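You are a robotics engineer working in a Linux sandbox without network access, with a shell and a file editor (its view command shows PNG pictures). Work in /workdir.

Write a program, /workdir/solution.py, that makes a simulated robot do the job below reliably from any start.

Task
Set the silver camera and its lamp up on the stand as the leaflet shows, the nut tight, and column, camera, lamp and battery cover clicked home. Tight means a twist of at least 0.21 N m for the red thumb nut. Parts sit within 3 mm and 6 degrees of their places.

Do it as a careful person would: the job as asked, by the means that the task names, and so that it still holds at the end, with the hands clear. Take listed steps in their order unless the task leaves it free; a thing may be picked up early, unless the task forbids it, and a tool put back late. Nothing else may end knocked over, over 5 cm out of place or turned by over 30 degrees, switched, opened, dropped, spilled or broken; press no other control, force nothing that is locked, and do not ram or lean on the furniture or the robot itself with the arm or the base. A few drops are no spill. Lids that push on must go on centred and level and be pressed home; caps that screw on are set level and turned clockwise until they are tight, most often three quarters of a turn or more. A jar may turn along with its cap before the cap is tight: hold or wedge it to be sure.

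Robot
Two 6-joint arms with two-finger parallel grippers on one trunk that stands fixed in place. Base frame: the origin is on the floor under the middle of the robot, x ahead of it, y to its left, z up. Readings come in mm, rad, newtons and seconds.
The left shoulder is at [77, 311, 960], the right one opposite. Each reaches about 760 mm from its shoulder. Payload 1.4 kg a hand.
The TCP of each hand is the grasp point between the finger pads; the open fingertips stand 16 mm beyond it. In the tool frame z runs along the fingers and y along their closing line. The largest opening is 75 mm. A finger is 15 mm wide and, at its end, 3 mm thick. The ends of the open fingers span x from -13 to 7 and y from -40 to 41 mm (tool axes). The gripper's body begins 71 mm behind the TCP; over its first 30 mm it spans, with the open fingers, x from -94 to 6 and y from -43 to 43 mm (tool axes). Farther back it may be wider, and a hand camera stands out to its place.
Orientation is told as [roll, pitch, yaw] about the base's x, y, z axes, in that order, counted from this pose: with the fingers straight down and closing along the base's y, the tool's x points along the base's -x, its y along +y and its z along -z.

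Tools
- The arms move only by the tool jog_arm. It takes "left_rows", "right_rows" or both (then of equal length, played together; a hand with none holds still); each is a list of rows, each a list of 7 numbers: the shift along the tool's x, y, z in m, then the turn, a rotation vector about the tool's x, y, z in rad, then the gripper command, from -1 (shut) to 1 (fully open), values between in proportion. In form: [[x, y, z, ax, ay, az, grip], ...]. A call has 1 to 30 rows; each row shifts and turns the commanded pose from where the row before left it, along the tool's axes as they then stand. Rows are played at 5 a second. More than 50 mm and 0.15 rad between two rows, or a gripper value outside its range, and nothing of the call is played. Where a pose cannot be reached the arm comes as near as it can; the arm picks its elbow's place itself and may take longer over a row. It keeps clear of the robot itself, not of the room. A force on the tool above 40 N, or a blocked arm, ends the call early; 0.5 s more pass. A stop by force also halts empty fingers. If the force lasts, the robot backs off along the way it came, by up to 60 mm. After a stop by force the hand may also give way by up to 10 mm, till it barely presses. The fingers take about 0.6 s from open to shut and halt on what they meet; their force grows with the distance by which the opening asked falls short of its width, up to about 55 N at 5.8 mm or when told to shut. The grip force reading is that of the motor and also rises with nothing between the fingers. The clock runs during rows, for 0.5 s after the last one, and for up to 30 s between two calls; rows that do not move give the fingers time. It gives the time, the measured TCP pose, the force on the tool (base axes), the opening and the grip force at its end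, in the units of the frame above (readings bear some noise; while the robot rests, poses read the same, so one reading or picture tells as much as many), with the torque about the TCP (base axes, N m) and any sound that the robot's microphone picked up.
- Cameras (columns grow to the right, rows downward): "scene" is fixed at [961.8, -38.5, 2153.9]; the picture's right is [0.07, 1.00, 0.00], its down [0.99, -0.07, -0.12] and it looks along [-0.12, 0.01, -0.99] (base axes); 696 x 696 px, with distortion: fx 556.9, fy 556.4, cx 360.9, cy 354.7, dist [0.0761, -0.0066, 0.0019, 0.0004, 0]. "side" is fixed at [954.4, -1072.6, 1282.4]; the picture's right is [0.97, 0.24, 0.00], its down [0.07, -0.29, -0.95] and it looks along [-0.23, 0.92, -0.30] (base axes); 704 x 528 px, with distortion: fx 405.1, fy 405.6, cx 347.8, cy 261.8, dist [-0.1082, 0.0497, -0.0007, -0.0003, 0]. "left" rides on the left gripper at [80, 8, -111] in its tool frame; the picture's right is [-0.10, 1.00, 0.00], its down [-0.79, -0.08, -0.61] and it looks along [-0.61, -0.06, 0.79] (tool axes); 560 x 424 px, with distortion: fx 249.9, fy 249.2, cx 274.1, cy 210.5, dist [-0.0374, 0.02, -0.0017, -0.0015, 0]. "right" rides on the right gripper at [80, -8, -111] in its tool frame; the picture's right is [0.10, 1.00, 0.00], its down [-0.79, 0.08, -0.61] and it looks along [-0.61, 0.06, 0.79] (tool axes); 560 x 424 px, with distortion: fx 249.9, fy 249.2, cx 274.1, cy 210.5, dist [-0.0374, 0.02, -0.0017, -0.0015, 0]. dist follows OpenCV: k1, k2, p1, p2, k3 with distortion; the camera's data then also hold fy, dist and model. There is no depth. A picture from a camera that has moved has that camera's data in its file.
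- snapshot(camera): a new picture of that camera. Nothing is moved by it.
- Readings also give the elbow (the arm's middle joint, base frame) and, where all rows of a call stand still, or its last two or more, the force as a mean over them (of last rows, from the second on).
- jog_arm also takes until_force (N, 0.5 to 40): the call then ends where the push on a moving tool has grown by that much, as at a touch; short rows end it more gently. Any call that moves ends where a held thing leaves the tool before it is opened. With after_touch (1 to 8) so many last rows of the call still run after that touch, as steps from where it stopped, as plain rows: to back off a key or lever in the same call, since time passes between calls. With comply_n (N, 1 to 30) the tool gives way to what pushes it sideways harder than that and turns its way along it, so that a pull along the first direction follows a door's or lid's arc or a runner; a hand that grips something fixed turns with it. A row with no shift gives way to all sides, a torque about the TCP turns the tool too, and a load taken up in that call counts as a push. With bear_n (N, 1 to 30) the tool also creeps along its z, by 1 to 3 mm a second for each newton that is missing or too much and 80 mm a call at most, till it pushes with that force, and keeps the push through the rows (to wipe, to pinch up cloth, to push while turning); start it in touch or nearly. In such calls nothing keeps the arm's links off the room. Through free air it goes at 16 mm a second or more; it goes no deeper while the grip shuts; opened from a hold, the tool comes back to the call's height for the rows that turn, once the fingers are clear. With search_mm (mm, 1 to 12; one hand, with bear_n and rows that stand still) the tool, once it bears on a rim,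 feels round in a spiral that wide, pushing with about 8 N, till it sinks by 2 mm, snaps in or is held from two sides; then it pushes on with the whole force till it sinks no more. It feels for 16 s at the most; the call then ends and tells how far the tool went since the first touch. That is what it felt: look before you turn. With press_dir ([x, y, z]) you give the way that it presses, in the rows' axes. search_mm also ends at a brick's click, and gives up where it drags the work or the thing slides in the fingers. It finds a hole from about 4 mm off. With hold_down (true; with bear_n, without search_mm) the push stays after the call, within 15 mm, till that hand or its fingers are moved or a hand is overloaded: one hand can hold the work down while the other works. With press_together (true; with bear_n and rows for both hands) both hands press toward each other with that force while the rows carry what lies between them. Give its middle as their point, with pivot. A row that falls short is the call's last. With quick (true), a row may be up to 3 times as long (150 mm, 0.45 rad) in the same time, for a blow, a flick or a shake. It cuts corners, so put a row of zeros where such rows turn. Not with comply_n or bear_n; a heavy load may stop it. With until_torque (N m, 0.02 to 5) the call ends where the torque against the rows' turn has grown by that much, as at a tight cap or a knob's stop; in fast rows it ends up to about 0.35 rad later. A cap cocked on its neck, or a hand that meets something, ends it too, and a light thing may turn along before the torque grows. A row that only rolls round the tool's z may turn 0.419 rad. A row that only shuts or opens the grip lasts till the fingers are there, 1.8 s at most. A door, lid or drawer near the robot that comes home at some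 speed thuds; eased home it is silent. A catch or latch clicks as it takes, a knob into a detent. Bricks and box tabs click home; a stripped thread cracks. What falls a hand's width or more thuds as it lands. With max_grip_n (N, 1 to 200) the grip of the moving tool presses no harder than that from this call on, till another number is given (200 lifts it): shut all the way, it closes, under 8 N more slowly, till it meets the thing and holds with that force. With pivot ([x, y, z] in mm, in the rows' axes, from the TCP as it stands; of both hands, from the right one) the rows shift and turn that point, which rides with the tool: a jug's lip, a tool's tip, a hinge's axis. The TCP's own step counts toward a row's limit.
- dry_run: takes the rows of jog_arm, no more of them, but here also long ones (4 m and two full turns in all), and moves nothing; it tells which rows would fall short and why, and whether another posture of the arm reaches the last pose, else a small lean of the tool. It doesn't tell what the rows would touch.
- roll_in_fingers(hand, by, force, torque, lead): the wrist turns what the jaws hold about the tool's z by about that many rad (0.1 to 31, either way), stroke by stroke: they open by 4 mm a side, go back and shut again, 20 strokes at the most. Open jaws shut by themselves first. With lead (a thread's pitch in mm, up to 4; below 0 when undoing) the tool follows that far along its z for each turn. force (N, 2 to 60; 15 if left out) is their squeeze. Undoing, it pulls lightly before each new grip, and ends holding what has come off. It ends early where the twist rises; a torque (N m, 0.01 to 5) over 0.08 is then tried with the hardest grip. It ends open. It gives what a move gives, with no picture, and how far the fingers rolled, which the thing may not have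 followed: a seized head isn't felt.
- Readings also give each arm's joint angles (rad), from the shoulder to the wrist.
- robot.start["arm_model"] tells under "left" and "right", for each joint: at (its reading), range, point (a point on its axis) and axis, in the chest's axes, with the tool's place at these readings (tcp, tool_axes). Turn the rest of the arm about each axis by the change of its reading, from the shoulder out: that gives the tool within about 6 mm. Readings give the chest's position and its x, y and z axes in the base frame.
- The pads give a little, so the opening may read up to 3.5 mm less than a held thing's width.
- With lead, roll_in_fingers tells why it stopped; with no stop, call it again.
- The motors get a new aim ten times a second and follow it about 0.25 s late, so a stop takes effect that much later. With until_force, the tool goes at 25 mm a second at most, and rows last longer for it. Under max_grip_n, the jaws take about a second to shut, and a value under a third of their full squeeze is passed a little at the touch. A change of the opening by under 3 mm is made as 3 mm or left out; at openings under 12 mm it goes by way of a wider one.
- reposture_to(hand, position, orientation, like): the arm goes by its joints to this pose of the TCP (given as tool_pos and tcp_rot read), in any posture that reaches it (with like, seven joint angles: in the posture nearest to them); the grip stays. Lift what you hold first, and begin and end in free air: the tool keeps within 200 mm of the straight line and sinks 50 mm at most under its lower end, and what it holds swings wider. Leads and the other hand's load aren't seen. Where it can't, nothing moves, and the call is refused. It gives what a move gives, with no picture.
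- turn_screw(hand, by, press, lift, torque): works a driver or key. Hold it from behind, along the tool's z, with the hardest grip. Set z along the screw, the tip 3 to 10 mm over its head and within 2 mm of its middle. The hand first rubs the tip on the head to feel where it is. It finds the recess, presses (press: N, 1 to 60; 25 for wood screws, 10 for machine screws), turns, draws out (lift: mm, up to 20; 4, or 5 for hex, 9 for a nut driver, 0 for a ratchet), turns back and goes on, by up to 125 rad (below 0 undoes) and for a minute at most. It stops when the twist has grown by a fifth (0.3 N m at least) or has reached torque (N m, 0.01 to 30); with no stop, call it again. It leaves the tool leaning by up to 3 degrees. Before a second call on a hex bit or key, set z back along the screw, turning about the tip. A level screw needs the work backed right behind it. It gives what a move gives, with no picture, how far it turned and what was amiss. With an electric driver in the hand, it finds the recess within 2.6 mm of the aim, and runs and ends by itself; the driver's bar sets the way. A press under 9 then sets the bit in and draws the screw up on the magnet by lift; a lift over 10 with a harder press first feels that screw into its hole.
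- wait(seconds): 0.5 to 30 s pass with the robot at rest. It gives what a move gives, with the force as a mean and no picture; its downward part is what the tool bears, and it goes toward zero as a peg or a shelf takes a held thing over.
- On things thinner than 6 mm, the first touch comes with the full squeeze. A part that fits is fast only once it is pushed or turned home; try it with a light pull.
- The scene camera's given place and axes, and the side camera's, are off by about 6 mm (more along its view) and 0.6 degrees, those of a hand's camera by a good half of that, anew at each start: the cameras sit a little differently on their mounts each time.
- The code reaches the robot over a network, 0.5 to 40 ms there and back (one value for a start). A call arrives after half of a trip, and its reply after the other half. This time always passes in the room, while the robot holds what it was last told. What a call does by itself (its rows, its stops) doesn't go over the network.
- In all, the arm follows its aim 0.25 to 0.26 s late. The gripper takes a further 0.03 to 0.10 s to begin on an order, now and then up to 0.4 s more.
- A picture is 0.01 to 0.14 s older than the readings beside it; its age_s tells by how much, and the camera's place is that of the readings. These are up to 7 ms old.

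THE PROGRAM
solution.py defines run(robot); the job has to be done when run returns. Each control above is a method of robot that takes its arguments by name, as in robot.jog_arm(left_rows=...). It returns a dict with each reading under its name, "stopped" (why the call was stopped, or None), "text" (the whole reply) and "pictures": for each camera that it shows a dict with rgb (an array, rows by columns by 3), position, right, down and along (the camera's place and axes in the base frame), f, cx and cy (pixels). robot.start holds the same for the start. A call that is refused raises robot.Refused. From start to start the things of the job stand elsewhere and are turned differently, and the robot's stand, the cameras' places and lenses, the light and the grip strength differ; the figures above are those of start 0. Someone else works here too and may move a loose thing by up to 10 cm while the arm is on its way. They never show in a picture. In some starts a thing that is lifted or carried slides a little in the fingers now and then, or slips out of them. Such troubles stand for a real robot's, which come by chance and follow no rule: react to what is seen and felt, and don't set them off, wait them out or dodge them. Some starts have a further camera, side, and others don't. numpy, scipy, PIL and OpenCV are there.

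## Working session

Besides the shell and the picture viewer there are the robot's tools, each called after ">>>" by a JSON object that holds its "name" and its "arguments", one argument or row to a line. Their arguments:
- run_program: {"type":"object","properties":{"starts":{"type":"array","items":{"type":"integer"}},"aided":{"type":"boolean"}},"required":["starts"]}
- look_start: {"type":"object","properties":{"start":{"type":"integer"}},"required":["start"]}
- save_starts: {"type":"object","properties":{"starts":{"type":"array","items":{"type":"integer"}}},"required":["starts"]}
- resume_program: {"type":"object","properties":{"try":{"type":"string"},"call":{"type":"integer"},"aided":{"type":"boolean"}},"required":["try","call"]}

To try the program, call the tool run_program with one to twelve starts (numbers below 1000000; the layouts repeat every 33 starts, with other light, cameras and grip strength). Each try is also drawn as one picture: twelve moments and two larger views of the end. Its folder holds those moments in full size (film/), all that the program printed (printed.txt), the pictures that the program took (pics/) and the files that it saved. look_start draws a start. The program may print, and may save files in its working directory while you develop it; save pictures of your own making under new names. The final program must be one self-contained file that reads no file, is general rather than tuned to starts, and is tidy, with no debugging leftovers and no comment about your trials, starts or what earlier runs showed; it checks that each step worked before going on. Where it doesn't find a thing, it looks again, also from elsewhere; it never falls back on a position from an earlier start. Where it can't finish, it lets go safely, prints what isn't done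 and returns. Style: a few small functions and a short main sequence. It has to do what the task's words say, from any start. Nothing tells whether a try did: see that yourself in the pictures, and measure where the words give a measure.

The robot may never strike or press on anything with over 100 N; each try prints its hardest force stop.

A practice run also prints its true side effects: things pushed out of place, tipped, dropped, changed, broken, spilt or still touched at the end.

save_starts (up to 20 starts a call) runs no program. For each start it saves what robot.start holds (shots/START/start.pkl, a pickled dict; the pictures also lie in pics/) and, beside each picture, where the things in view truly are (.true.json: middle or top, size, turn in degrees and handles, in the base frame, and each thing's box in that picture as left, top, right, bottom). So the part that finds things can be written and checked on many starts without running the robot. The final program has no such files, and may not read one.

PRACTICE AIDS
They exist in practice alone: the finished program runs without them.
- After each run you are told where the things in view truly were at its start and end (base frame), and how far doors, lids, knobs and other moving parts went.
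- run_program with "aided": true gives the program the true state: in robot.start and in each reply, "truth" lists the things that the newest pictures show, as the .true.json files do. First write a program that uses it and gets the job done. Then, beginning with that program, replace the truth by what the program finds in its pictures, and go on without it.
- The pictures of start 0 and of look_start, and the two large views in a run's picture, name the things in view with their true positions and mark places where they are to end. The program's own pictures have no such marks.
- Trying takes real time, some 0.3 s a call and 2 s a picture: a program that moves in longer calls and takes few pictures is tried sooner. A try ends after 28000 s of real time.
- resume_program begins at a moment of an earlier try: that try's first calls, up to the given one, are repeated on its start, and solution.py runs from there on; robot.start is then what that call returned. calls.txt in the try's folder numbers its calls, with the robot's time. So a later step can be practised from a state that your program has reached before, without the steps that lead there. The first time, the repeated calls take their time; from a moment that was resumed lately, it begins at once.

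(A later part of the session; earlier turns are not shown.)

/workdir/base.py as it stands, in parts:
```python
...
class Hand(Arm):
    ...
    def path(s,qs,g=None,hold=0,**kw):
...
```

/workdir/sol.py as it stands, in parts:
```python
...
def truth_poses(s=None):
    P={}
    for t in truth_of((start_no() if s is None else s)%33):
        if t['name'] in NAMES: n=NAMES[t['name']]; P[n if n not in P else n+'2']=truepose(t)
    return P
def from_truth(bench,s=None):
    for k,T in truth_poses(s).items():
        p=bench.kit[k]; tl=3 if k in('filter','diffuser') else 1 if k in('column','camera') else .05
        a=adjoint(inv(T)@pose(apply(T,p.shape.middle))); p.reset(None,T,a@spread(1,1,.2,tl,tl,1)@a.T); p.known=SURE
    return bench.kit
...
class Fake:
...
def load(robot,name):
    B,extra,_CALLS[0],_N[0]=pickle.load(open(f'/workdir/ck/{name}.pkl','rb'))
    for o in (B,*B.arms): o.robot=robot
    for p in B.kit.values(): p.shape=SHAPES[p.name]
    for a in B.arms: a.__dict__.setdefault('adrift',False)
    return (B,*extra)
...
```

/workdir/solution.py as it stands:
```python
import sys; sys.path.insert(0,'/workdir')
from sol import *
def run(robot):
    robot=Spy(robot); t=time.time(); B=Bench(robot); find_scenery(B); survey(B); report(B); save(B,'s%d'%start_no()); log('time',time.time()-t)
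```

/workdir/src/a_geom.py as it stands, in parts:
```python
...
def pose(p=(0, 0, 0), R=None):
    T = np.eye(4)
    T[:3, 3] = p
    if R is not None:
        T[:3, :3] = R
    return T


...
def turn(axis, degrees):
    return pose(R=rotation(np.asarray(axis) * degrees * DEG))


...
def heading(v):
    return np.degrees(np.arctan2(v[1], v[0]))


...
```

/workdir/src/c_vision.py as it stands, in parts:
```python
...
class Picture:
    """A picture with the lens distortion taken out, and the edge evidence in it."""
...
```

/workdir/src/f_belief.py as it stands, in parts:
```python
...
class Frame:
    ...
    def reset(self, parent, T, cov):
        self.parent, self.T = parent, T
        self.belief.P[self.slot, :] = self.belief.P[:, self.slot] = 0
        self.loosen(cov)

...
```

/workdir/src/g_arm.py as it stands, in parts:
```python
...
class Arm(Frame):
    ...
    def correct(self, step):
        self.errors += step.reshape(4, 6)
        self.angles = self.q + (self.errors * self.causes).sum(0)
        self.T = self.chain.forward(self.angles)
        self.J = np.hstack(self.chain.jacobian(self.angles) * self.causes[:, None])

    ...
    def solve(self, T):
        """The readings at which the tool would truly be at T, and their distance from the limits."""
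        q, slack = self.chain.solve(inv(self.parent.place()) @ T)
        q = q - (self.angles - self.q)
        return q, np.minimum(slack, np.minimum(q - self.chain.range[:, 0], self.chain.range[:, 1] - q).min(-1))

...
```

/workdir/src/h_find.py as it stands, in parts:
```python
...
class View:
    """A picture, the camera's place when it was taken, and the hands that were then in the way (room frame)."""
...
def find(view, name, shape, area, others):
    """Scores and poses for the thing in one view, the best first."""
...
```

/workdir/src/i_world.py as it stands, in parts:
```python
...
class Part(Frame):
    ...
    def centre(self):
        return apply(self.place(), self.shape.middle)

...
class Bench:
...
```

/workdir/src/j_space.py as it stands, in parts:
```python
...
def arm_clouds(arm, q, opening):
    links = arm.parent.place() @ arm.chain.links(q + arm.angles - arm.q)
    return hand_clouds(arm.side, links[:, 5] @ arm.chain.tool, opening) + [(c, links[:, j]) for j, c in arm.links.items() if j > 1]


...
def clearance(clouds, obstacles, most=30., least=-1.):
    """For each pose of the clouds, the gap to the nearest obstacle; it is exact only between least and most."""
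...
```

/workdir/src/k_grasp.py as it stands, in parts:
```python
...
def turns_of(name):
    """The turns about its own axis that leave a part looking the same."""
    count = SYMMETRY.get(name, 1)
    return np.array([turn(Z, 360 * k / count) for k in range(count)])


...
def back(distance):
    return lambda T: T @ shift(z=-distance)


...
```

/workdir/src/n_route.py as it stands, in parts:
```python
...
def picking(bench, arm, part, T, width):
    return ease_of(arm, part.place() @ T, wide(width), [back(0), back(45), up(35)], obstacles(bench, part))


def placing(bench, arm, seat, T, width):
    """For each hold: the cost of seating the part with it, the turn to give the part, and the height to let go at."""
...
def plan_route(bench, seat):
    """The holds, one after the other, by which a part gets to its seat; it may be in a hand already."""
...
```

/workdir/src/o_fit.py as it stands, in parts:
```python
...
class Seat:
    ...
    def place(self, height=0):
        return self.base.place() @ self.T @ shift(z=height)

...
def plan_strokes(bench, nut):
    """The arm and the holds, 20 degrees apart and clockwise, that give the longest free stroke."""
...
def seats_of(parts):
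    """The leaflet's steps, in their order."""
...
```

```bash
cd /workdir && cat > p2.py <<'E'
from sol import *
import sol
sol.log=lambda *a:None
def scenery(s):
    f=f'ck/scenery{s}.pkl'
    if not os.path.exists(f):
        pic=Picture(Fake(s).start['pictures']['scene']); view=View(pic,pic.told,[]); out=[]
        for n in BYSTANDERS: out+=[(n,T) for q,T in find(view,n,SHAPES[n],ROOM_AREA,[(SHAPES[m],T,1) for m,T in out])[:1] if q>.3]
        F=find(view,'foot',SHAPES['foot'],WORK_AREA,[(SHAPES[m],T,1) for m,T in out])[0][1]; off=pose(truth_poses(s)['foot'][:3,3]-F[:3,3])
        pickle.dump([(n,off@T) for n,T in out],open(f,'wb'))
    return [(SHAPES[n],T) for n,T in pickle.load(open(f,'rb'))]
def setup(s,upto=0):
    B=Bench(Fake(s)); P=from_truth(B,s); B.scenery=scenery(s)
    for a in B.arms: a.errors[:]=0; a.correct(np.zeros(24))
    if P['foot'].T[0,1]<0: P['foot'].T=P['foot'].T@turn(Z,180)
    seats=seats_of(P)
    for seat in seats[:upto]: seat.part.reset(seat.base,seat.T,np.zeros((6,6)))
    return B,P,seats
if __name__=='__main__':
  only=os.environ.get('ONLY')
  for s in map(int,sys.argv[1:]):
    B,P,seats=setup(s); line='%2d %d,%4d'%(s,*P['foot'].T[:2,3]); t=time.time()
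    for seat in seats:
        p=seat.part
        if not only or p.name in only:
          line+=' '+p.name[:3]+('_' if p.place()[2,2]<.5 else ':')
          try: line+=''.join('%s%d'%(h.arm.side[0].upper(),h.width) for h in plan_route(B,seat))
          except Trouble:
            g=GRASPS(p.name); S=turns_of(p.name); T=(S[:,None]@g.T).reshape(-1,4,4); w=np.tile(g.width,len(S))
            line+='!!'+''.join((a.side[0]+'p')*int(np.isfinite(picking(B,a,p,T,w)).any())+(a.side[0]+'q')*int(np.isfinite(placing(B,a,seat,g.T,g.width)[0]).any()) for a in B.arms)
        p.reset(seat.base,seat.T,np.zeros((6,6)))
        if p.name=='nut' and (not only or 'nut' in only):
            try: a,h=plan_strokes(B,p); line+='/%s%d'%(a.side[0],len(h))
            except Trouble: line+='/!!'
    print(line,'%.0fs'%(time.time()-t),flush=True)
E
export OPENBLAS_NUM_THREADS=1; (timeout 570 python3 p2.py $(seq 0 16) > /tmp/d1 2>&1 &  timeout 570 python3 p2.py $(seq 17 32) > /tmp/d2 2>&1; wait); cat /tmp/d1 /tmp/d2
```

```text
 0 577,  52 col:R22 bra:L36R9 nut:L30/l6 lam:L69 bat:R14 bat:R14 cov:L26R58 fil:R21 dif:R21 cam_!!lp 9s
 1 527,  48 col:L22 bra:L36 nut:L30/l6 lam:L69 bat:R14 bat:R14 cov:L26R58 fil:R21 dif:R21 cam_L57R57L31 6s
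 2 582,-101 col:R22 bra:R36L9 nut:R30/r6 lam:R69 bat:R14 bat:R14 cov:L26R58 fil:R21 dif:R21 cam_!!lp 15s
 3 473,-109 col:R16 bra:R36 nut:R30/r7 lam_L70R69 bat:R14 bat:R14 cov:L26R58 fil:R21 dif:R21 cam:L31 7s
 4 555,  42 col:R22 bra:L36R9 nut:L30/l6 lam_L69R29 bat:R14 bat:R14 cov:L26R58 fil:R21 dif:R21 cam_!!lp 19s
 5 588,  41 col:L22 bra:L36R9 nut:L30/l5 lam_L70R69 bat:R14 bat:R14 cov:L26R58 fil:L21 dif:R21 cam_!!lp 18s
 6 403,  43 col:L16 bra:L36 nut:L30/l7 lam:L29 bat:R14 bat:R14 cov:L58 fil:R21 dif:R3 cam_L57R31L31 8s
 7 516,  20 col:R16 bra:R36 nut:L30/l6 lam:R29 bat:R14 bat:L14 cov:L26R58 fil:R21 dif:R21 cam_L57R31 6s
 8 511,  58 col:R22 bra:L36 nut:L30/l7 lam:L69 bat:R14 bat:R14 cov:L26R58 fil:R21 dif:R21 cam:L31 5s
 9 511,   8 col:R22 bra:L36 nut:L30R30L30/l6 lam:L29 bat:R14 bat:R14 cov:L26R58 fil:R21 dif:R21 cam_L57R31L31 10s
10 519, -92 col:R22 bra:R36 nut:R30/r7 lam:R29 bat:R14 bat:R14 cov:R26 fil:R21 dif:R21 cam_!!lprq 6s
11 533,-102 col:R22 bra:R36 nut:R30/r6 lam:R69 bat:R14 bat:R14 cov:L26R58 fil:R21 dif:R21 cam:L31 5s
12 513,  71 col:R22 bra:L36 nut:L30/l7 lam_L69R29 bat:R14 bat:R14L14R14 cov:L26R58 fil:R21 dif:R21 cam_L57R57L31 10s
13 439, 112 col:L16 bra:L36 nut:L30/l7 lam:R29 bat:R14 bat:L14 cov:L58 fil:L3R64L21 dif:L3 cam:L31 5s
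14 528,  28 col:R22 bra:L36 nut:L30/l6 lam:L69 bat:R14 bat:R14 cov:L26R58 fil:R21 dif:R21 cam_L57R31L31 4s
15 418, -65 col:R16 bra:R36 nut:R30/l7 lam_L69R69 bat:R14 bat:R14 cov:L26R58 fil:R21 dif:R21 cam:L31 6s
16 437,  20 col:R16 bra:L36 nut:L30/l7 lam:L29 bat:R14 bat:R14 cov:R26 fil:R3L64R21 dif:L3 cam:L31 6s
17 502, 100 col:L16 bra:L36 nut:L30/l7 lam:L69 bat:L14 bat:R14 cov:L26 fil:L21 dif:R21 cam_!!lplq 8s
18 540,  31 col:R22 bra:R36 nut:L30/l6 lam_L69R29 bat:R14 bat_R14 cov:L26R58 fil:R21 dif:R21 cam_L57R31L31 9s
19 505,  39 col:R22 bra:L36 nut:L30/l7 lam_R69L29 bat:R14 bat:L14 cov:L26 fil:R21 dif:R21 cam_L57R31L31 12s
20 541, -84 col:R22 bra:R36 nut:R30/r6 lam:R69 bat:R14 bat:R14L14R14 cov:!!lqrq fil:R21 dif:R21 cam_!!lq 8s
21 529,  49 col:R22 bra:L36 nut:L30/l6 lam_L70R69 bat:L14 bat:R14 cov:L26R58 fil:R21 dif:R21 cam_!!lq 9s
22 403, -15 col:R16 bra:R36 nut:R30/l7 lam:L29 bat:R14 bat:R14 cov:R26 fil:R3L64R21 dif:L3 cam:L31 8s
23 529,  -6 col:R22 bra:L36R9 nut:L30/r6 lam:L69 bat:R14 bat:R14 cov:L26R58 fil:R21 dif:R21 cam:L31 7s
24 492, -65 col:R22 bra:R36 nut:!!lqrq/r7 lam:R29 bat:R14 bat:R14 cov:L26R58 fil:R21 dif:R21 cam_L57R31 6s
25 509,  48 col:R22 bra:L36 nut:L30/l7 lam_L69R69 bat:L14 bat:R14 cov:L26R58 fil:R21 dif:R21 cam_L57R57L31 6s
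26 517, -10 col:R22 bra:L36R9 nut:L30/r6 lam_L69R29 bat:R14 bat:R14 cov:R26 fil:R21 dif:R21 cam_!!lprq 16s
27 534, -15 col:R22 bra:L36 nut:R30/r6 lam:L69 bat:R14 bat:R14 cov:L26R58 fil:R21 dif:R21 cam_L57R57L31 6s
28 480, -97 col:R16 bra:R36 nut:R30/r7 lam:R29 bat:R14 bat:R14 cov:R58 fil:R21 dif:R21 cam_L57R31L31 5s
29 542, -29 col:R22 bra:R36 nut:R30/r6 lam_L70R69 bat:R14 bat:R14 cov:L26R58 fil:R21 dif:R21 cam:!!lq 6s
30 522,  14 col:R22 bra:L36 nut:L30/l6 lam:L69 bat:R14 bat:R14 cov:L26R58 fil:R21 dif:R21 cam:L31 4s
31 522, -12 col:R22 bra:R36 nut:L30/r6 lam:L69 bat:R14 bat:R14 cov:R26 fil:R21 dif:R21 cam:L31R31 4s
32 506, -58 col:R22 bra:R36 nut:R30/r7 lam_L69R29 bat:!!lqrq bat:R14 cov:L26R58 fil:R21 dif:R21 cam_!!lqrq 8s
```

```bash
cd /workdir && export OPENBLAS_NUM_THREADS=1 && cat > t.py <<'E'
from p2 import *
def why(s,k):
    B,P,seats=setup(s,k); p=seats[k].part; g=GRASPS(p.name); S=turns_of(p.name); T=(S[:,None]@g.T).reshape(-1,4,4); w=np.tile(g.width,len(S))
    rel=lambda c:(c-P['foot'].centre())[:2].round().astype(int).tolist()
    print(s,p.name,'at',p.centre().round(),'rel foot',rel(p.centre()),'yaw',round(heading(p.place()[:3,0])))
    named=[('furn',o) for o in FURNITURE]+list(zip(BYSTANDERS,B.scenery))+[(o.name,(o.shape,o.place())) for o in B.parts if o is not p]
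    for a in B.arms:
      for extra in (16,8):
        G=p.place()@T; sol_=[a.solve(m(G)) for m in (back(0),back(45),up(35))]; sl=np.min([x[1] for x in sol_],0); ok=np.flatnonzero(sl>.07)
        if not len(ok): print('  ',a.side,'unreachable',sl.max().round(2)); break
        op=np.minimum(w[ok]+extra,75)
        gaps=np.array([np.min([clearance(arm_clouds(a,q[ok],op),[o],12,-99) for q,_ in sol_],0) for n,o in named]); i=gaps.min(0).argmax()
        print('  ',a.side,extra,len(ok),'best %.1f'%gaps[:,i].min(),'w',w[ok][i],[(named[j][0],round(gaps[j,i])) for j in np.argsort(gaps[:,i])[:2]])
for s,k in ((20,9),(21,9),(29,9),(32,9),(20,6),(24,2),(32,4)): why(s,k)
E
python3 t.py
```

```text
20 camera at [624.  85. 782.] rel foot [83, 169] yaw 84
   left 16 35 best -21.0 w 31.0 [('furn', -21), ('leaflet', -11)]
   left 8 35 best -18.0 w 31.0 [('furn', -18), ('leaflet', -11)]
   right 16 112 best -21.0 w 31.0 [('furn', -21), ('foot', -18)]
   right 8 112 best -18.0 w 31.0 [('furn', -18), ('foot', -12)]
21 camera at [559. 186. 782.] rel foot [30, 137] yaw -172
   left 16 85 best -1.6 w 57.7 [('bracket', -2), ('furn', 12)]
   left 8 85 best -1.6 w 57.7 [('bracket', -2), ('furn', 12)]
   right 16 68 best -6.8 w 57.7 [('bracket', -7), ('furn', -5)]
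   right 8 68 best -6.8 w 57.7 [('bracket', -7), ('furn', -5)]
29 camera at [634. 150. 790.] rel foot [92, 179] yaw -90
   left 16 99 best -34.0 w 57.7 [('furn', -34), ('foot', -26)]
   left 8 99 best -30.0 w 57.7 [('furn', -30), ('foot', -26)]
   right 16 110 best -34.0 w 57.7 [('furn', -34), ('foot', -32)]
   right 8 110 best -30.0 w 57.7 [('furn', -30), ('foot', -19)]
32 camera at [559. 120. 782.] rel foot [53, 178] yaw 74
   left 16 13 best -21.0 w 31.0 [('furn', -21), ('foot', -12)]
   left 8 13 best -18.0 w 31.0 [('furn', -18), ('leaflet', -18)]
   right 16 115 best -21.0 w 31.0 [('furn', -21), ('foot', -10)]
   right 8 115 best -18.0 w 31.0 [('furn', -18), ('foot', -9)]
20 cover at [550.  73. 766.] rel foot [9, 157] yaw -114
   left 16 50 best -3.4 w 58 [('bracket', -3), ('furn', 3)]
   left 8 50 best -1.0 w 58 [('bracket', -1), ('furn', 3)]
   right 16 100 best -9.2 w 26 [('bracket', -9), ('foot', -2)]
   right 8 100 best -9.2 w 26 [('bracket', -9), ('foot', -2)]
24 nut at [ 585. -161.  768.] rel foot [93, -96] yaw -2
   left 16 144 best -22.6 w 30 [('bracket', -23), ('foot', -19)]
   left 8 144 best -22.6 w 30 [('bracket', -23), ('foot', -19)]
   right 16 474 best -2.7 w 30 [('battery', -3), ('dome', -2)]
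   right 8 474 best 0.2 w 30 [('battery', 0), ('dome', 0)]
32 battery at [590. -81. 785.] rel foot [84, -23] yaw 62
   left 16 591 best -11.6 w 14 [('nut', -12), ('column', -11)]
   left 8 591 best -11.6 w 14 [('nut', -12), ('column', -11)]
   right 16 765 best -0.4 w 14 [('bracket', 0), ('lamp', 0)]
   right 8 765 best -0.4 w 14 [('bracket', 0), ('lamp', 0)]
```

```bash
cd /workdir; wc -l src/*.py sol.py p2.py; cat src/a_geom.py src/b_hand.py
```

```text
   183 src/a_geom.py
    39 src/b_hand.py
   197 src/c_vision.py
   133 src/d_parts.py
    88 src/e_chain.py
    73 src/f_belief.py
   162 src/g_arm.py
   134 src/h_find.py
   126 src/i_world.py
   161 src/j_space.py
    84 src/k_grasp.py
   105 src/l_moves.py
   131 src/m_survey.py
   115 src/n_route.py
   183 src/o_fit.py
   110 sol.py
    35 p2.py
  2059 total
import collections
import contextlib
import functools
import itertools

import cv2
import numpy as np
from scipy.spatial import ConvexHull
from scipy.spatial.distance import cdist
from scipy.spatial.transform import Rotation

DEG = np.pi / 180
X, Y, Z = np.eye(3)


# ---------------------------------------------------------------- poses (4 x 4, mm)

def pose(p=(0, 0, 0), R=None):
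    T = np.eye(4)
    T[:3, 3] = p
    if R is not None:
        T[:3, :3] = R
    return T


def shift(x=0, y=0, z=0):
    return pose((x, y, z))


def rotation(vector):
    return cv2.Rodrigues(np.asarray(vector, float))[0]


def rotvec(R):
    return Rotation.from_matrix(R[:3, :3]).as_rotvec()


def turn(axis, degrees):
    return pose(R=rotation(np.asarray(axis) * degrees * DEG))


def inv(T):
    return pose(-T[:3, :3].T @ T[:3, 3], T[:3, :3].T)


def apply(T, points):
    return np.asarray(points) @ T[:3, :3].T + T[:3, 3]


def expand(twist):
    return pose(twist[:3], rotation(twist[3:]))


def twist_of(T):
    return np.r_[T[:3, 3], rotvec(T)]


def skew(v):
    return np.array([[0, -v[2], v[1]], [v[2], 0, -v[0]], [-v[1], v[0], 0]])


def adjoint(T):
    R = T[:3, :3]
    return np.block([[R, skew(T[:3, 3]) @ R], [np.zeros((3, 3)), R]])


def unit(v):
    v = np.asarray(v, float)
    return v / (np.sqrt((v * v).sum(-1, keepdims=True)) + 1e-12)


def blend(A, B, s):
    return pose(A[:3, 3] + s * (B[:3, 3] - A[:3, 3]), A[:3, :3] @ rotation(s * rotvec(inv(A) @ B)))


def heading(v):
    return np.degrees(np.arctan2(v[1], v[0]))


def angle(a, b):
    return np.degrees(np.arccos(np.clip(unit(a) @ unit(b), -1, 1)))


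def spread(*sigmas):
    """Covariance of a twist from three lengths (mm) and three angles (degrees)."""
    return np.diag((np.array(sigmas, float) * [1, 1, 1, DEG, DEG, DEG]) ** 2)


# ---------------------------------------------------------------- shapes

def rect(w, d, radius=0, x=0, y=0):
    """Counter-clockwise outline of a rectangle, its corners rounded by radius."""
    arc = np.linspace(0, 90, 5) if radius else [0]
    return np.array([(x + sx * (w / 2 - radius) + radius * np.cos((90 * k + a) * DEG),
                      y + sy * (d / 2 - radius) + radius * np.sin((90 * k + a) * DEG))
                     for k, (sx, sy) in enumerate([(1, 1), (-1, 1), (-1, -1), (1, -1)]) for a in arc])


def disc(diameter, x=0, y=0, n=20):
    a = np.arange(n) * 2 * np.pi / n
    return np.c_[x + np.cos(a) * diameter * .504, y + np.sin(a) * diameter * .504]


class Shape:
    """Convex solids, which hide and collide, and the edges that a camera can see on them."""

    def __init__(self):
        self.solids, self.rows, self.glass = [], [], False

    def edge(self, at, a, b, n1, n2, smooth=0, bevel=0, shade=0, weight=1):
        """n1 and n2 are the normals of the faces that meet; shade is +1 where the left side is the brighter."""
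        R = at[:3, :3]
        self.rows.append(np.r_[apply(at, a), apply(at, b), R @ n1, R @ n2, smooth, bevel, shade, weight])

    def solid(self, corners):
        corners = np.asarray(corners, float)
        planes = np.r_[ConvexHull(corners).equations, np.c_[np.eye(3), -corners.max(0)], np.c_[-np.eye(3), corners.min(0)]]
        planes = planes[np.unique(planes.round(4) + 0., axis=0, return_index=True)[1]]
        self.solids.append((planes, corners))

    def prism(self, outline, z0, z1, at=np.eye(4), bevel=0, top=1, bottom=1, sides=1):
        """top, bottom and sides weigh those edges; 0 leaves them out."""
        n = len(outline)
        low, high = np.c_[outline, [z0] * n], np.c_[outline, [z1] * n]
        normals = unit(np.cross(np.roll(low, -1, 0) - low, Z))
        for i in range(n):
            j = (i + 1) % n
            self.edge(at, high[i], high[j], normals[i], Z, 0, bevel, 0, top)
            self.edge(at, low[i], low[j], normals[i], -Z, 0, bevel, 0, bottom)
            smooth = normals[i] @ normals[j] > .8
            self.edge(at, low[j], high[j], normals[i], normals[j], smooth, 0 if smooth else bevel, 0, sides)
        self.solid(apply(at, np.r_[low, high]))

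    def mark(self, outline, z, at=np.eye(4), shade=-1, weight=1.5):
        """A darker (-1) or brighter (+1) figure on a face that looks along +z."""
        points = np.c_[outline, [z] * len(outline)]
        for a, b in zip(points, np.roll(points, -1, 0)):
            self.edge(at, a, b, Z, Z, 0, 0, shade, weight)

    def add(self, other, at):
        for r in other.rows:
            self.edge(at, r[:3], r[3:6], r[6:9], r[9:12], *r[12:])
        for planes, corners in other.solids:
            self.solids.append((planes @ inv(at), apply(at, corners)))
        return self

    def done(self):
        rows = np.array([r for r in self.rows if r[-1] > 0]).reshape(-1, 16)
        self.a, self.b, self.n1, self.n2 = np.split(rows[:, :12], 4, 1)
        self.smooth, self.bevel, self.shade, self.weight = rows[:, 12:].T
        self.corners = np.concatenate([c for _, c in self.solids])
        self.middle = (self.corners.min(0) + self.corners.max(0)) / 2
        self.radius = np.linalg.norm(self.corners - self.middle, axis=1).max()
        return self

    def hides(self, eye, points, grow):
        """Which points lie behind the shape (grown by so many mm), seen from the eye."""
        hidden = np.zeros(len(points), bool)
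        rays = points - eye
        along = np.clip(rays @ (self.middle - eye) / (rays * rays).sum(1), 0, 1)
        near = np.linalg.norm(eye + along[:, None] * rays - self.middle, axis=1) < self.radius + 2 * abs(grow)
        if near.any() and not self.glass:
            for planes, _ in self.solids:
                rate = rays[near] @ planes[:, :3].T
                rate[abs(rate) < 1e-9] = 1e-9
                t = (grow - planes[:, :3] @ eye - planes[:, 3]) / rate
                enter = np.where(rate < 0, t, 0).max(1)
                hidden[near] |= enter < np.where(rate > 0, t, 1).min(1).clip(max=1)
        return hidden

    def gap(self, points):
        """A lower bound of each point's distance from the shape; negative inside."""
        return np.min([(p[:, :3] @ points.T + p[:, 3:]).max(0) for p, _ in self.solids], 0)

    def edge_points(self, index, fraction, eye):
        """Points on edges as the eye sees them: a rounded edge lies a little inside the sharp one."""
        a, b, n1, n2 = self.a[index], self.b[index], self.n1[index], self.n2[index]
        points = a + fraction[:, None] * (b - a)
        ray = eye - points
        both = ((n1 * ray).sum(1) > 0) & ((n2 * ray).sum(1) > 0)
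        rim = unit(np.cross(b - a, ray))
        rim *= np.sign((rim * (n1 + n2)).sum(1))[:, None]
        return points + self.bevel[index, None] * (np.where(both[:, None], unit(n1 + n2), rim) - n1 - n2), ~both
def box_corners(x0, x1, y0, y1, z0, z1):
    return np.array(list(itertools.product((x0, x1), (y0, y1), (z0, z1))), float)


def finger_shape(side):
    """One finger in the tool frame, its pad in the plane y = 0."""
    shape, mirror = Shape(), np.array([1, side, 1.])
    sections = [(16.5, 2, -6), (11, 3, -9.4), (-12.7, 7.3, -26), (-35, 16.5, -41), (-49, 22.5, -60), (-58, 23.5, -90)]
    rings = [box_corners(back, 6.6, 0, thick, z, z) * mirror for z, thick, back in sections]
    for a, b in zip(rings, rings[1:]):
        shape.solid(np.r_[a, b])
    shape.solid(box_corners(-94, 6.6, 0, 24, -70, -56) * mirror)
    shape.solid(box_corners(*((-94, -60) if side > 0 else (-30, 6.6)), -38, 0, -70, -59) * mirror)
    outer = [(6.6, 0, 16.5), (6.6, 2, 16.5), (6.6, 7.3, -12.7)] + (
        [(6.6, 22.3, -48.5), (6.6, 23.9, -58)] if side > 0 else [(6.6, 22.9, -50.3), (6.6, 23, -64)])
    inner = [(3.6, 0, 16.5), (-9.4, 0, 11), (-25.5, 0, -12), (-40.6, 0, -35)]
    for line in (np.array(outer) * mirror, np.array(inner) * mirror):
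        for a, b in zip(line, line[1:]):
            shape.edge(np.eye(4), a, b, X, X)
    return shape.done()


def palm_shape():
    shape = Shape()
    shape.solid(box_corners(-94, 4, -43, 43, -95, -70))
    shape.solid(box_corners(-76, -12, -32, 32, -205, -95))
    return shape.done()


FINGERS = {side: finger_shape(side) for side in (1, -1)}
PALM = palm_shape()
MOUNT = {'left': pose([80.3, 8, -110.8], rotation([-.4955, -.5475, 1.601])),
         'right': pose([80.3, -8.3, -111.3], rotation([-.5323, -.4838, 1.4147]))}
MOUNT_SPREAD = spread(2.5, 2.5, 4, .25, .25, .25)


def gripper(T, opening):
    """The pieces of a hand whose tool frame is T."""
    return [(FINGERS[side], T @ shift(y=side * opening / 2)) for side in (1, -1)] + [(PALM, T)]
```

```bash
cd /workdir; cat src/c_vision.py src/d_parts.py
```

```text
# ---------------------------------------------------------------- pictures and edge fitting

GAMMA, PIXEL_NOISE = 2, .9
ANY = (-9, 9)
# Ranges of log(red / green), of log(blue / green) and of a third of log(brightness / the table's brightness).
TONES = dict(grey=[(-.14, .22), (-.28, .15), ANY], dark=[(-.14, .32), (-.42, .15), (-9, -.17)], any=[ANY] * 3,
             blue=[(-2, -.1), (.17, 2), ANY], teal=[(-.6, -.15), (-.05, .24), ANY], red=[(.65, 3), (-.4, .3), ANY],
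             green=[(-2, .08), (-2, -.25), ANY], wood=[(.1, .55), (-1.1, -.15), ANY], amber=[(.42, 1), (-3, -.75), ANY])


class Picture:
    """A picture with the lens distortion taken out, and the edge evidence in it."""

    def __init__(self, data):
        self.K = np.array([[data['f'], 0, data['cx']], [0, data.get('fy', data['f']), data['cy']], [0, 0, 1]])
        self.size = np.array(data['rgb'].shape[1::-1])
        maps = cv2.initUndistortRectifyMap(self.K, np.array(data.get('dist', np.zeros(5)), float), None, self.K,
                                           tuple(map(int, self.size)), cv2.CV_32FC1)
        self.rgb = cv2.remap(data['rgb'].astype(np.float32), *maps, cv2.INTER_CUBIC,
                             borderMode=cv2.BORDER_REPLICATE).clip(0, 255)
        self.valid = (np.minimum(*maps) > 2) & (maps[0] < self.size[0] - 3) & (maps[1] < self.size[1] - 3)
        self.told = pose(data['position'], Rotation.from_matrix(np.c_[data['right'], data['down'], data['along']]).as_matrix())
        soft = cv2.GaussianBlur(self.rgb ** GAMMA, (0, 0), .7)
        self.gx, self.gy = (cv2.Scharr(soft, -1, *d) / 32 for d in ((1, 0), (0, 1)))
        around = cv2.GaussianBlur(soft.mean(2), (0, 0), 2.5) ** (1 / GAMMA) + 1
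        self.level = (around * .03 + 1.5) * GAMMA * around ** (GAMMA - 1)
        self.maps = {}

    def project(self, points):
        K = self.K.astype(points.dtype)
        return points[..., :2] / np.maximum(points[..., 2:], 1) * K.diagonal()[:2] + K[:2, 2]

    def ray(self, pixels):
        return np.c_[(np.atleast_2d(pixels) - self.K[:2, 2]) / self.K.diagonal()[:2], np.ones(len(np.atleast_2d(pixels)))]

    def inside(self, pixels, border=3):
        ok = ((pixels > border) & (pixels < self.size - 1 - border)).all(-1)
        u, v = np.where(ok[..., None], pixels, 0).astype(int).T
        return ok & self.valid[v, u].T

    @staticmethod
    def read(image, pixels):
        pixels = pixels.astype(np.float32)
        return cv2.remap(image, pixels[..., 0], pixels[..., 1], cv2.INTER_LINEAR, borderMode=cv2.BORDER_REPLICATE)

    def tone(self, name):
        """How well each pixel has a colour, from 0 to 1."""
        if name not in self.maps:
            logs, (low, high) = np.log(self.rgb + 4), np.transpose(TONES[name])
            light = logs.max(2) - np.percentile(logs.max(2), 80)
            colour = np.dstack([logs[..., ::2] - logs[..., 1:2], light / 3])
            self.maps[name] = (.5 - np.maximum(low - colour, colour - high).max(2) / .16).clip(0, 1).astype(np.float32) * self.valid
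        return self.maps[name]

    def pick(self, image, pixels, layer=0):
        """The nearest pixels' values; the picture's border holds none."""
        u, v = ((pixels[..., k] + .5).clip(0, self.size[k] - 1).astype(int) for k in (0, 1))
        return image.ravel()[(layer * self.size[1] + v) * self.size[0] + u]

    def edges_at(self, pixels, tangent, shade, blur):
        direction = (np.arctan2(-tangent[..., 0], tangent[..., 1]) * (8 / np.pi) + 16.5).astype(int) + 8 * (shade < 0)
        return self.pick(self.evidence(blur), pixels, (direction & np.where(shade == 0, 7, 15)) + 8 * (shade != 0))

    def evidence(self, blur):
        """Edge evidence from 0 to 1 in 24 layers: 8 directions of any shade, then 16 that tell dark from bright."""
        if 0 not in self.maps:
            xx, xy, yy = (cv2.GaussianBlur((a * b).mean(2), (0, 0), .7)
                          for a, b in ((self.gx, self.gx), (self.gx, self.gy), (self.gy, self.gy)))
            strength = np.sqrt(np.hypot(xx - yy, 2 * xy))
            direction = np.arctan2(2 * xy, xx - yy) / 2
            crest = (strength / (cv2.dilate(strength, np.ones((3, 3))) + 1e-3)) ** 2
            strength = crest * strength ** 2 / (strength ** 2 + self.level ** 2) * self.valid
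            gx, gy = self.gx.mean(2), self.gy.mean(2)
            layers = [strength * np.cos(direction - k * np.pi / 8) ** 8 for k in range(8)]
            layers += [layers[k % 8] * (gx * np.cos(k * np.pi / 8) + gy * np.sin(k * np.pi / 8) > 0) for k in range(16)]
            self.maps[0] = np.array(layers, np.float32)
        if blur not in self.maps:
            self.maps[blur] = np.array([cv2.GaussianBlur(m, (0, 0), blur) for m in self.maps[0]]) * np.sqrt(1 + blur ** 2 / 1.2)
        return self.maps[blur]


class Outline:
    """Sample points on the visible edges of a shape at pose T (camera frame); others are (shape, pose, margin)."""

    def __init__(self, picture, shape, T, others=(), step=2.5):
        eye = inv(T)[:3, 3]
        rays = unit(eye - (shape.a + shape.b) / 2)
        f1, f2 = (shape.n1 * rays).sum(1), (shape.n2 * rays).sum(1)
        seen = np.where(shape.smooth > 0, f1 * f2 < 0, np.maximum(f1, f2) > .08)
        a, b = apply(T, shape.a), apply(T, shape.b)
        length = np.linalg.norm(picture.project(b) - picture.project(a), axis=1).clip(max=800) / step
        counts = np.ceil(length).astype(int) * (seen & (np.minimum(a[:, 2], b[:, 2]) > 15) & (length > .2))
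        index = np.repeat(np.arange(len(counts)), counts)
        fraction = (np.arange(len(index)) - np.repeat(np.cumsum(counts) - counts, counts) + .5) / counts[index]
        points, rim = shape.edge_points(index, fraction, eye)
        keep = picture.inside(picture.project(apply(T, points)))
        keep[keep] = ~shape.hides(eye, points[keep] + unit(eye - points[keep]) * (.3 + 2 * shape.bevel[index[keep], None]), -.2)
        for other, place, margin in others:
            keep[keep] = ~other.hides(inv(place)[:3, 3], apply(inv(place) @ T, points[keep]), margin)
        self.index, self.fraction, self.points = index[keep], fraction[keep], points[keep]
        index = self.index
        self.shade = shape.shade[index]
        self.weight = (shape.weight * length / counts.clip(min=1))[index] * np.where(rim[keep] | (self.shade != 0), 1, .6)
        seen_at = apply(T, self.points)
        self.pixels = picture.project(seen_at)
        self.tangent = unit(picture.project(b[index]) - picture.project(a[index]))
        self.normal = self.tangent[:, ::-1] * [1, -1]
        lens = np.zeros((len(index), 2, 3))
        lens[:, 0, 0] = lens[:, 1, 1] = 1
        lens[:, :, 2] = -seen_at[:, :2] / seen_at[:, 2:]
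        lens = (lens * picture.K[0, 0] / seen_at[:, 2, None, None]) @ T[:3, :3]
        self.flow = np.concatenate([lens, np.cross(self.points[:, None], lens)], 2)
        self.J = np.einsum('ni,nij->nj', self.normal, self.flow)

    def __len__(self):
        return len(self.index)

    def offsets(self, picture, reach):
        """For each sample, how far along its normal the likeliest edge lies, and how clear that edge is."""
        steps = np.arange(-2 * reach - 1, 2 * reach + 1.1, .5)
        line = self.pixels[:, None] + steps[None, :, None] * self.normal[:, None]
        gx, gy = (sum(picture.read(g, line + s * self.tangent[:, None]) for s in (-1.3, 0, 1.3)) / 3
                  for g in (picture.gx, picture.gy))
        across = gx * self.normal[:, None, :1] + gy * self.normal[:, None, 1:]
        along = gx * self.tangent[:, None, :1] + gy * self.tangent[:, None, 1:]
        size = np.sqrt((across ** 2).mean(2))
        clear = (size ** 2 - 3 * (along ** 2).mean(2)).clip(min=0) * (across.mean(2) * self.shade[:, None] >= 0)
        clear = clear / (clear + picture.read(picture.level, self.pixels[None]).T ** 2)
        left, mid, right = size[:, :-2], size[:, 1:-1], size[:, 2:]
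        place = steps[1:-1] + .25 * (right - left) / (2 * mid - left - right).clip(min=1e-6)
        merit = ((mid >= left) & (mid > right)) * clear[:, 1:-1] * mid ** .3 * np.exp(-.5 * (steps[1:-1] / reach) ** 2)
        rows, best = np.arange(len(self)), merit.argmax(1)
        found = merit[rows, best] > 0
        return np.where(found, place[rows, best], 0), clear[rows, best + 1] * found


def search(picture, shape, T, cov, others, keep=3):
    """The few poses within the spread cov about T that the edge evidence favours most."""
    line = Outline(picture, shape, T, others)
    if len(line) < 8:
        return []
    some = slice(None, None, len(line) // 150 + 1)
    flow, weight, rng = line.flow[some], line.weight[some] / line.weight[some].sum(), np.random.default_rng(0)
    metric = np.einsum('nij,nik->jk', flow, flow) / len(flow)
    root = np.linalg.cholesky(cov + spread(*[.01] * 6))
    sizes, axes = np.linalg.eigh(root.T @ metric @ root)
    sizes, axes = np.sqrt(sizes.clip(min=1e-9)), root @ axes
    if sizes.max() < .8:
        return [T]
    blur = 1 if sizes.max() < 3 else 2 if sizes.max() < 10 else 3
    count = int(np.clip(np.prod(np.maximum(1, 3 * sizes / blur)) * 6, 300, 12000))
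    draws = rng.normal(size=(count, 6)) * 1.2 * (sizes > .4 * blur)
    for blur, width in ((blur, blur), (min(blur, 2), .6 * blur), (1, .6), (1, 0)):
        twists = (draws @ axes.T).astype(np.float32)
        pixels = line.pixels[some].astype(np.float32) + (twists @ flow.reshape(-1, 6).T.astype(np.float32)).reshape(len(draws), -1, 2)
        merit = picture.edges_at(pixels, line.tangent[some], line.shade[some], blur) @ weight - .004 * (draws ** 2).sum(1)
        best = []
        for i in np.argsort(-merit)[:400]:
            if len(best) < (12 if width else keep) and all(np.linalg.norm((draws[i] - b) * sizes) > 1.5 * blur for b in best):
                best.append(draws[i])
        draws = np.repeat(best, 80, 0)
        draws += rng.normal(size=draws.shape) * np.minimum(width / sizes, .7) * (np.arange(len(draws)) % 80 > 0)[:, None]
    return [T @ expand(axes @ b) for b in best]


class Fit:
    """A shape's pose (camera frame) drawn onto the edges of a picture, from a start near it and a prior."""

    def __init__(self, picture, shape, T, prior, cov, others):
        stiffness = np.linalg.inv(cov + spread(*[.01] * 6))
        self.quality = self.merit = self.amount = 0
        self.T, self.info = T, np.zeros((6, 6))
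        for reach in (2, 1.5, 1, 1):
            line = Outline(picture, shape, self.T, others)
            if len(line) < 8:
                return
            offset, clear = line.offsets(picture, reach)
            off_prior, step = twist_of(inv(prior) @ self.T), np.zeros(6)
            for _ in range(4):
                agree = 1 / (1 + ((offset - line.J @ step) / (.5 * reach)) ** 2) ** 2
                weight = line.weight * clear * agree / PIXEL_NOISE ** 2
                self.info = line.J.T @ (weight[:, None] * line.J)
                pull = line.J.T @ (weight * offset)
                step = np.linalg.solve(self.info + stiffness, pull - stiffness @ off_prior)
            self.T = self.T @ expand(step)
        self.pull = pull - self.info @ step
        self.line, self.offset, self.trust = line, offset - line.J @ step, weight
        self.amount = line.weight.sum()
        self.quality = (line.weight * clear * np.exp(-.5 * (self.offset / .8) ** 2)).sum() / self.amount
        off_prior = twist_of(inv(prior) @ self.T)
        self.surprise = np.sqrt(off_prior @ stiffness @ off_prior)
        self.merit = self.quality - .004 * self.surprise ** 2


def locate(picture, shape, prior, cov, others=()):
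    fits = [Fit(picture, shape, T, prior, cov, others) for T in search(picture, shape, prior, cov, others)]
    return max(fits, key=lambda fit: fit.merit, default=None)
# ---------------------------------------------------------------- the parts (origin bottom centre, z up, front -y)

TABLE = 760
FRONT, BACK, UNDER = turn(X, 90), turn(X, -90) @ turn(Z, 180), turn(X, 180)


def foot_shape(s):
    s.prism(rect(180, 110, 29.4), 0, 13, bevel=3.8, bottom=.4)
    s.prism(rect(44, 35.7, 4.6), 13, 45, bottom=.5)
    s.mark(rect(22.6, 16.6), 45)


def column_shape(s):
    s.prism(rect(22, 16), 0, 110.2)
    s.prism(rect(16.1, 11.2), 110.2, 117, bevel=.5)
    s.prism(disc(5.6), 117, 130)


def bracket_shape(s):
    s.prism(rect(200, 36, 6), 0, 9.1, bevel=1.6)
    s.mark(rect(16.6, 11.6), 9.1)
    for x in (-68, 60):
        s.prism(rect(16, 10, 0, x), 9.1, 15.6, top=.5, bottom=.5, sides=.5)
        s.mark(rect(13.2, 7.2, 0, x), 17, shade=1)


def nut_shape(s):
    s.prism(disc(29.8), 0, 17.3)
    s.mark(disc(7.5), 17.3)


def lamp_shape(s):
    s.prism(rect(69.8, 29, 0, 0, .4), 0, 70, bevel=3.9)
    for side in (-1, 1):
        s.mark(disc(16.6, 15 * side), 70)
        s.prism(rect(3.5, 20.5, 0, 34.7 * side, -22.9), 0, 62)
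        for y, thick in ((-24, 4), (-31.5, 3)):
            s.prism(rect(5, thick, 0, 30.5 * side, y), 4.3, 60.5, top=0, bottom=0, sides=.3)
    s.prism(rect(66, 19, 0, 0, -23.6), 0, 4.3, sides=0, top=.3)
    s.mark(rect(16.8, 10.9), 0, UNDER)


def camera_shape(s):
    s.prism(rect(96.5, 31.4), 0, 57.7, bevel=5.8)
    s.mark(rect(62.4, 44, 0, -10.1, 28.8), 15.3, BACK)
    s.prism(disc(43.9, 11.7, 27.3), 15.7, 19.8, FRONT)
    s.prism(disc(32.7, 11.7, 27.3), 19.8, 28.7, FRONT)
    s.mark(rect(17.2, 10.8), 0, UNDER)
    s.mark(rect(15.7, 32.4, 0, -35.7, 23.3), 16.2, FRONT)
    s.prism(disc(10.2, -33), 57.7, 60, top=.5, bottom=.5)


def cover_shape(s):
    s.prism(rect(58.3, 26.2, 3.5), 0, 13.6, bevel=2.5)
    s.mark(rect(51, 19), 0, UNDER)


def battery_shape(s):
    s.prism(disc(13.8), 0, 34.7, top=.4)
    s.prism(disc(13.8), 34.7, 48.3, bottom=0)


def filter_shape(s, top=83):
    s.prism(rect(64, 3), 0, 63.4)
    s.prism(rect(21.1, 3), 63.4, top, bottom=0)


def diffuser_shape(s):
    filter_shape(s, 100)


def holder_shape(s):
    s.prism(rect(190, 140, 8), 0, 22, bevel=1.3, bottom=.5)
    for x in (0, 55):
        s.mark(disc(16.3, x, 45), 22)


def rest_shape(s):
    for x in (-80, 80):
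        s.prism(rect(12, 52, 0, x), 0, 14)
    s.prism(rect(148, 12), 0, 4, sides=0)


def rings(*sizes):
    return np.concatenate([np.c_[disc(diameter), [z] * 20] for diameter, z in sizes])


def bowl_shape(s):
    s.solid(rings((184, 0), (220, 81)))
    s.mark(disc(216, n=40), 82, shade=0)


def plates_shape(s):
    s.solid(rings((200, 0), (200, 33)))
    s.mark(disc(198, n=40), 34, shade=1)


def dome_shape(s):
    s.solid(rings((300, 0), (300, 90), (260, 140), (160, 170), (40, 204)))
    s.mark(disc(292, n=60), 88, shade=0, weight=1)
    s.mark(disc(45), 184, shade=0, weight=4)
    s.glass = True


def leaflet_shape(s):
    s.prism(rect(420, 306, 0, 0, 153), -2, 0, shift(y=-96) @ turn(X, 60), bottom=0, sides=0)
    s.prism(rect(420, 193), 0, 2, bottom=0, sides=0)
    s.solid(np.r_[box_corners(-130, 130, -85, 96, 0, 0), box_corners(-130, 130, 10, 15, 170, 170)])


def make(build):
    shape = Shape()
    build(shape)
    return shape.done()


SHAPES = {build.__name__[:-6]: make(build) for build in (
    foot_shape, column_shape, bracket_shape, nut_shape, lamp_shape, camera_shape, cover_shape, battery_shape,
    filter_shape, diffuser_shape, holder_shape, rest_shape, bowl_shape, plates_shape, dome_shape, leaflet_shape)}

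# For each thing: its colour, the turn after which it looks the same, and how it may lie (tilt, height of its support).
UP = [(np.eye(4), 0)]
FACES = [(turn(X, 90), 0), (turn(X, -90), 0)]
SIDES = [(turn(Y, 90), 0), (turn(Y, -90), 0)]
LEANING = [(np.eye(4), 14), (turn(X, 30), 0), (turn(X, -30), 0), (turn(X, 15), 2), (turn(X, -15), 2)]
Kind = collections.namedtuple('Kind', 'tone period rests')
KINDS = dict(leaflet=Kind('grey', 360, UP), plates=Kind('grey', 0, UP), bowl=Kind('teal', 0, UP), dome=Kind('wood', 0, UP),
             foot=Kind('dark', 360, UP), holder=Kind('wood', 360, UP), bracket=Kind('grey', 360, UP + LEANING),
             lamp=Kind('dark', 360, UP + FACES), camera=Kind('grey', 360, UP + FACES), cover=Kind('blue', 180, UP + [(UNDER, 0)]),
             nut=Kind('red', 0, UP), battery=Kind('green', 360, UP + FACES[:1]), rest=Kind('wood', 180, UP),
             column=Kind('any', 360, UP + FACES[:1] + SIDES[:1]), filter=Kind('amber', 360, FACES[:1]), diffuser=Kind('grey', 360, FACES[:1]))
BYSTANDERS = ('leaflet', 'plates', 'bowl', 'dome')
IN_HOLDER = dict(column=shift(-60, 45, 6), filter=shift(-45, -36, 6), diffuser=shift(45, -33.5, 6))
```

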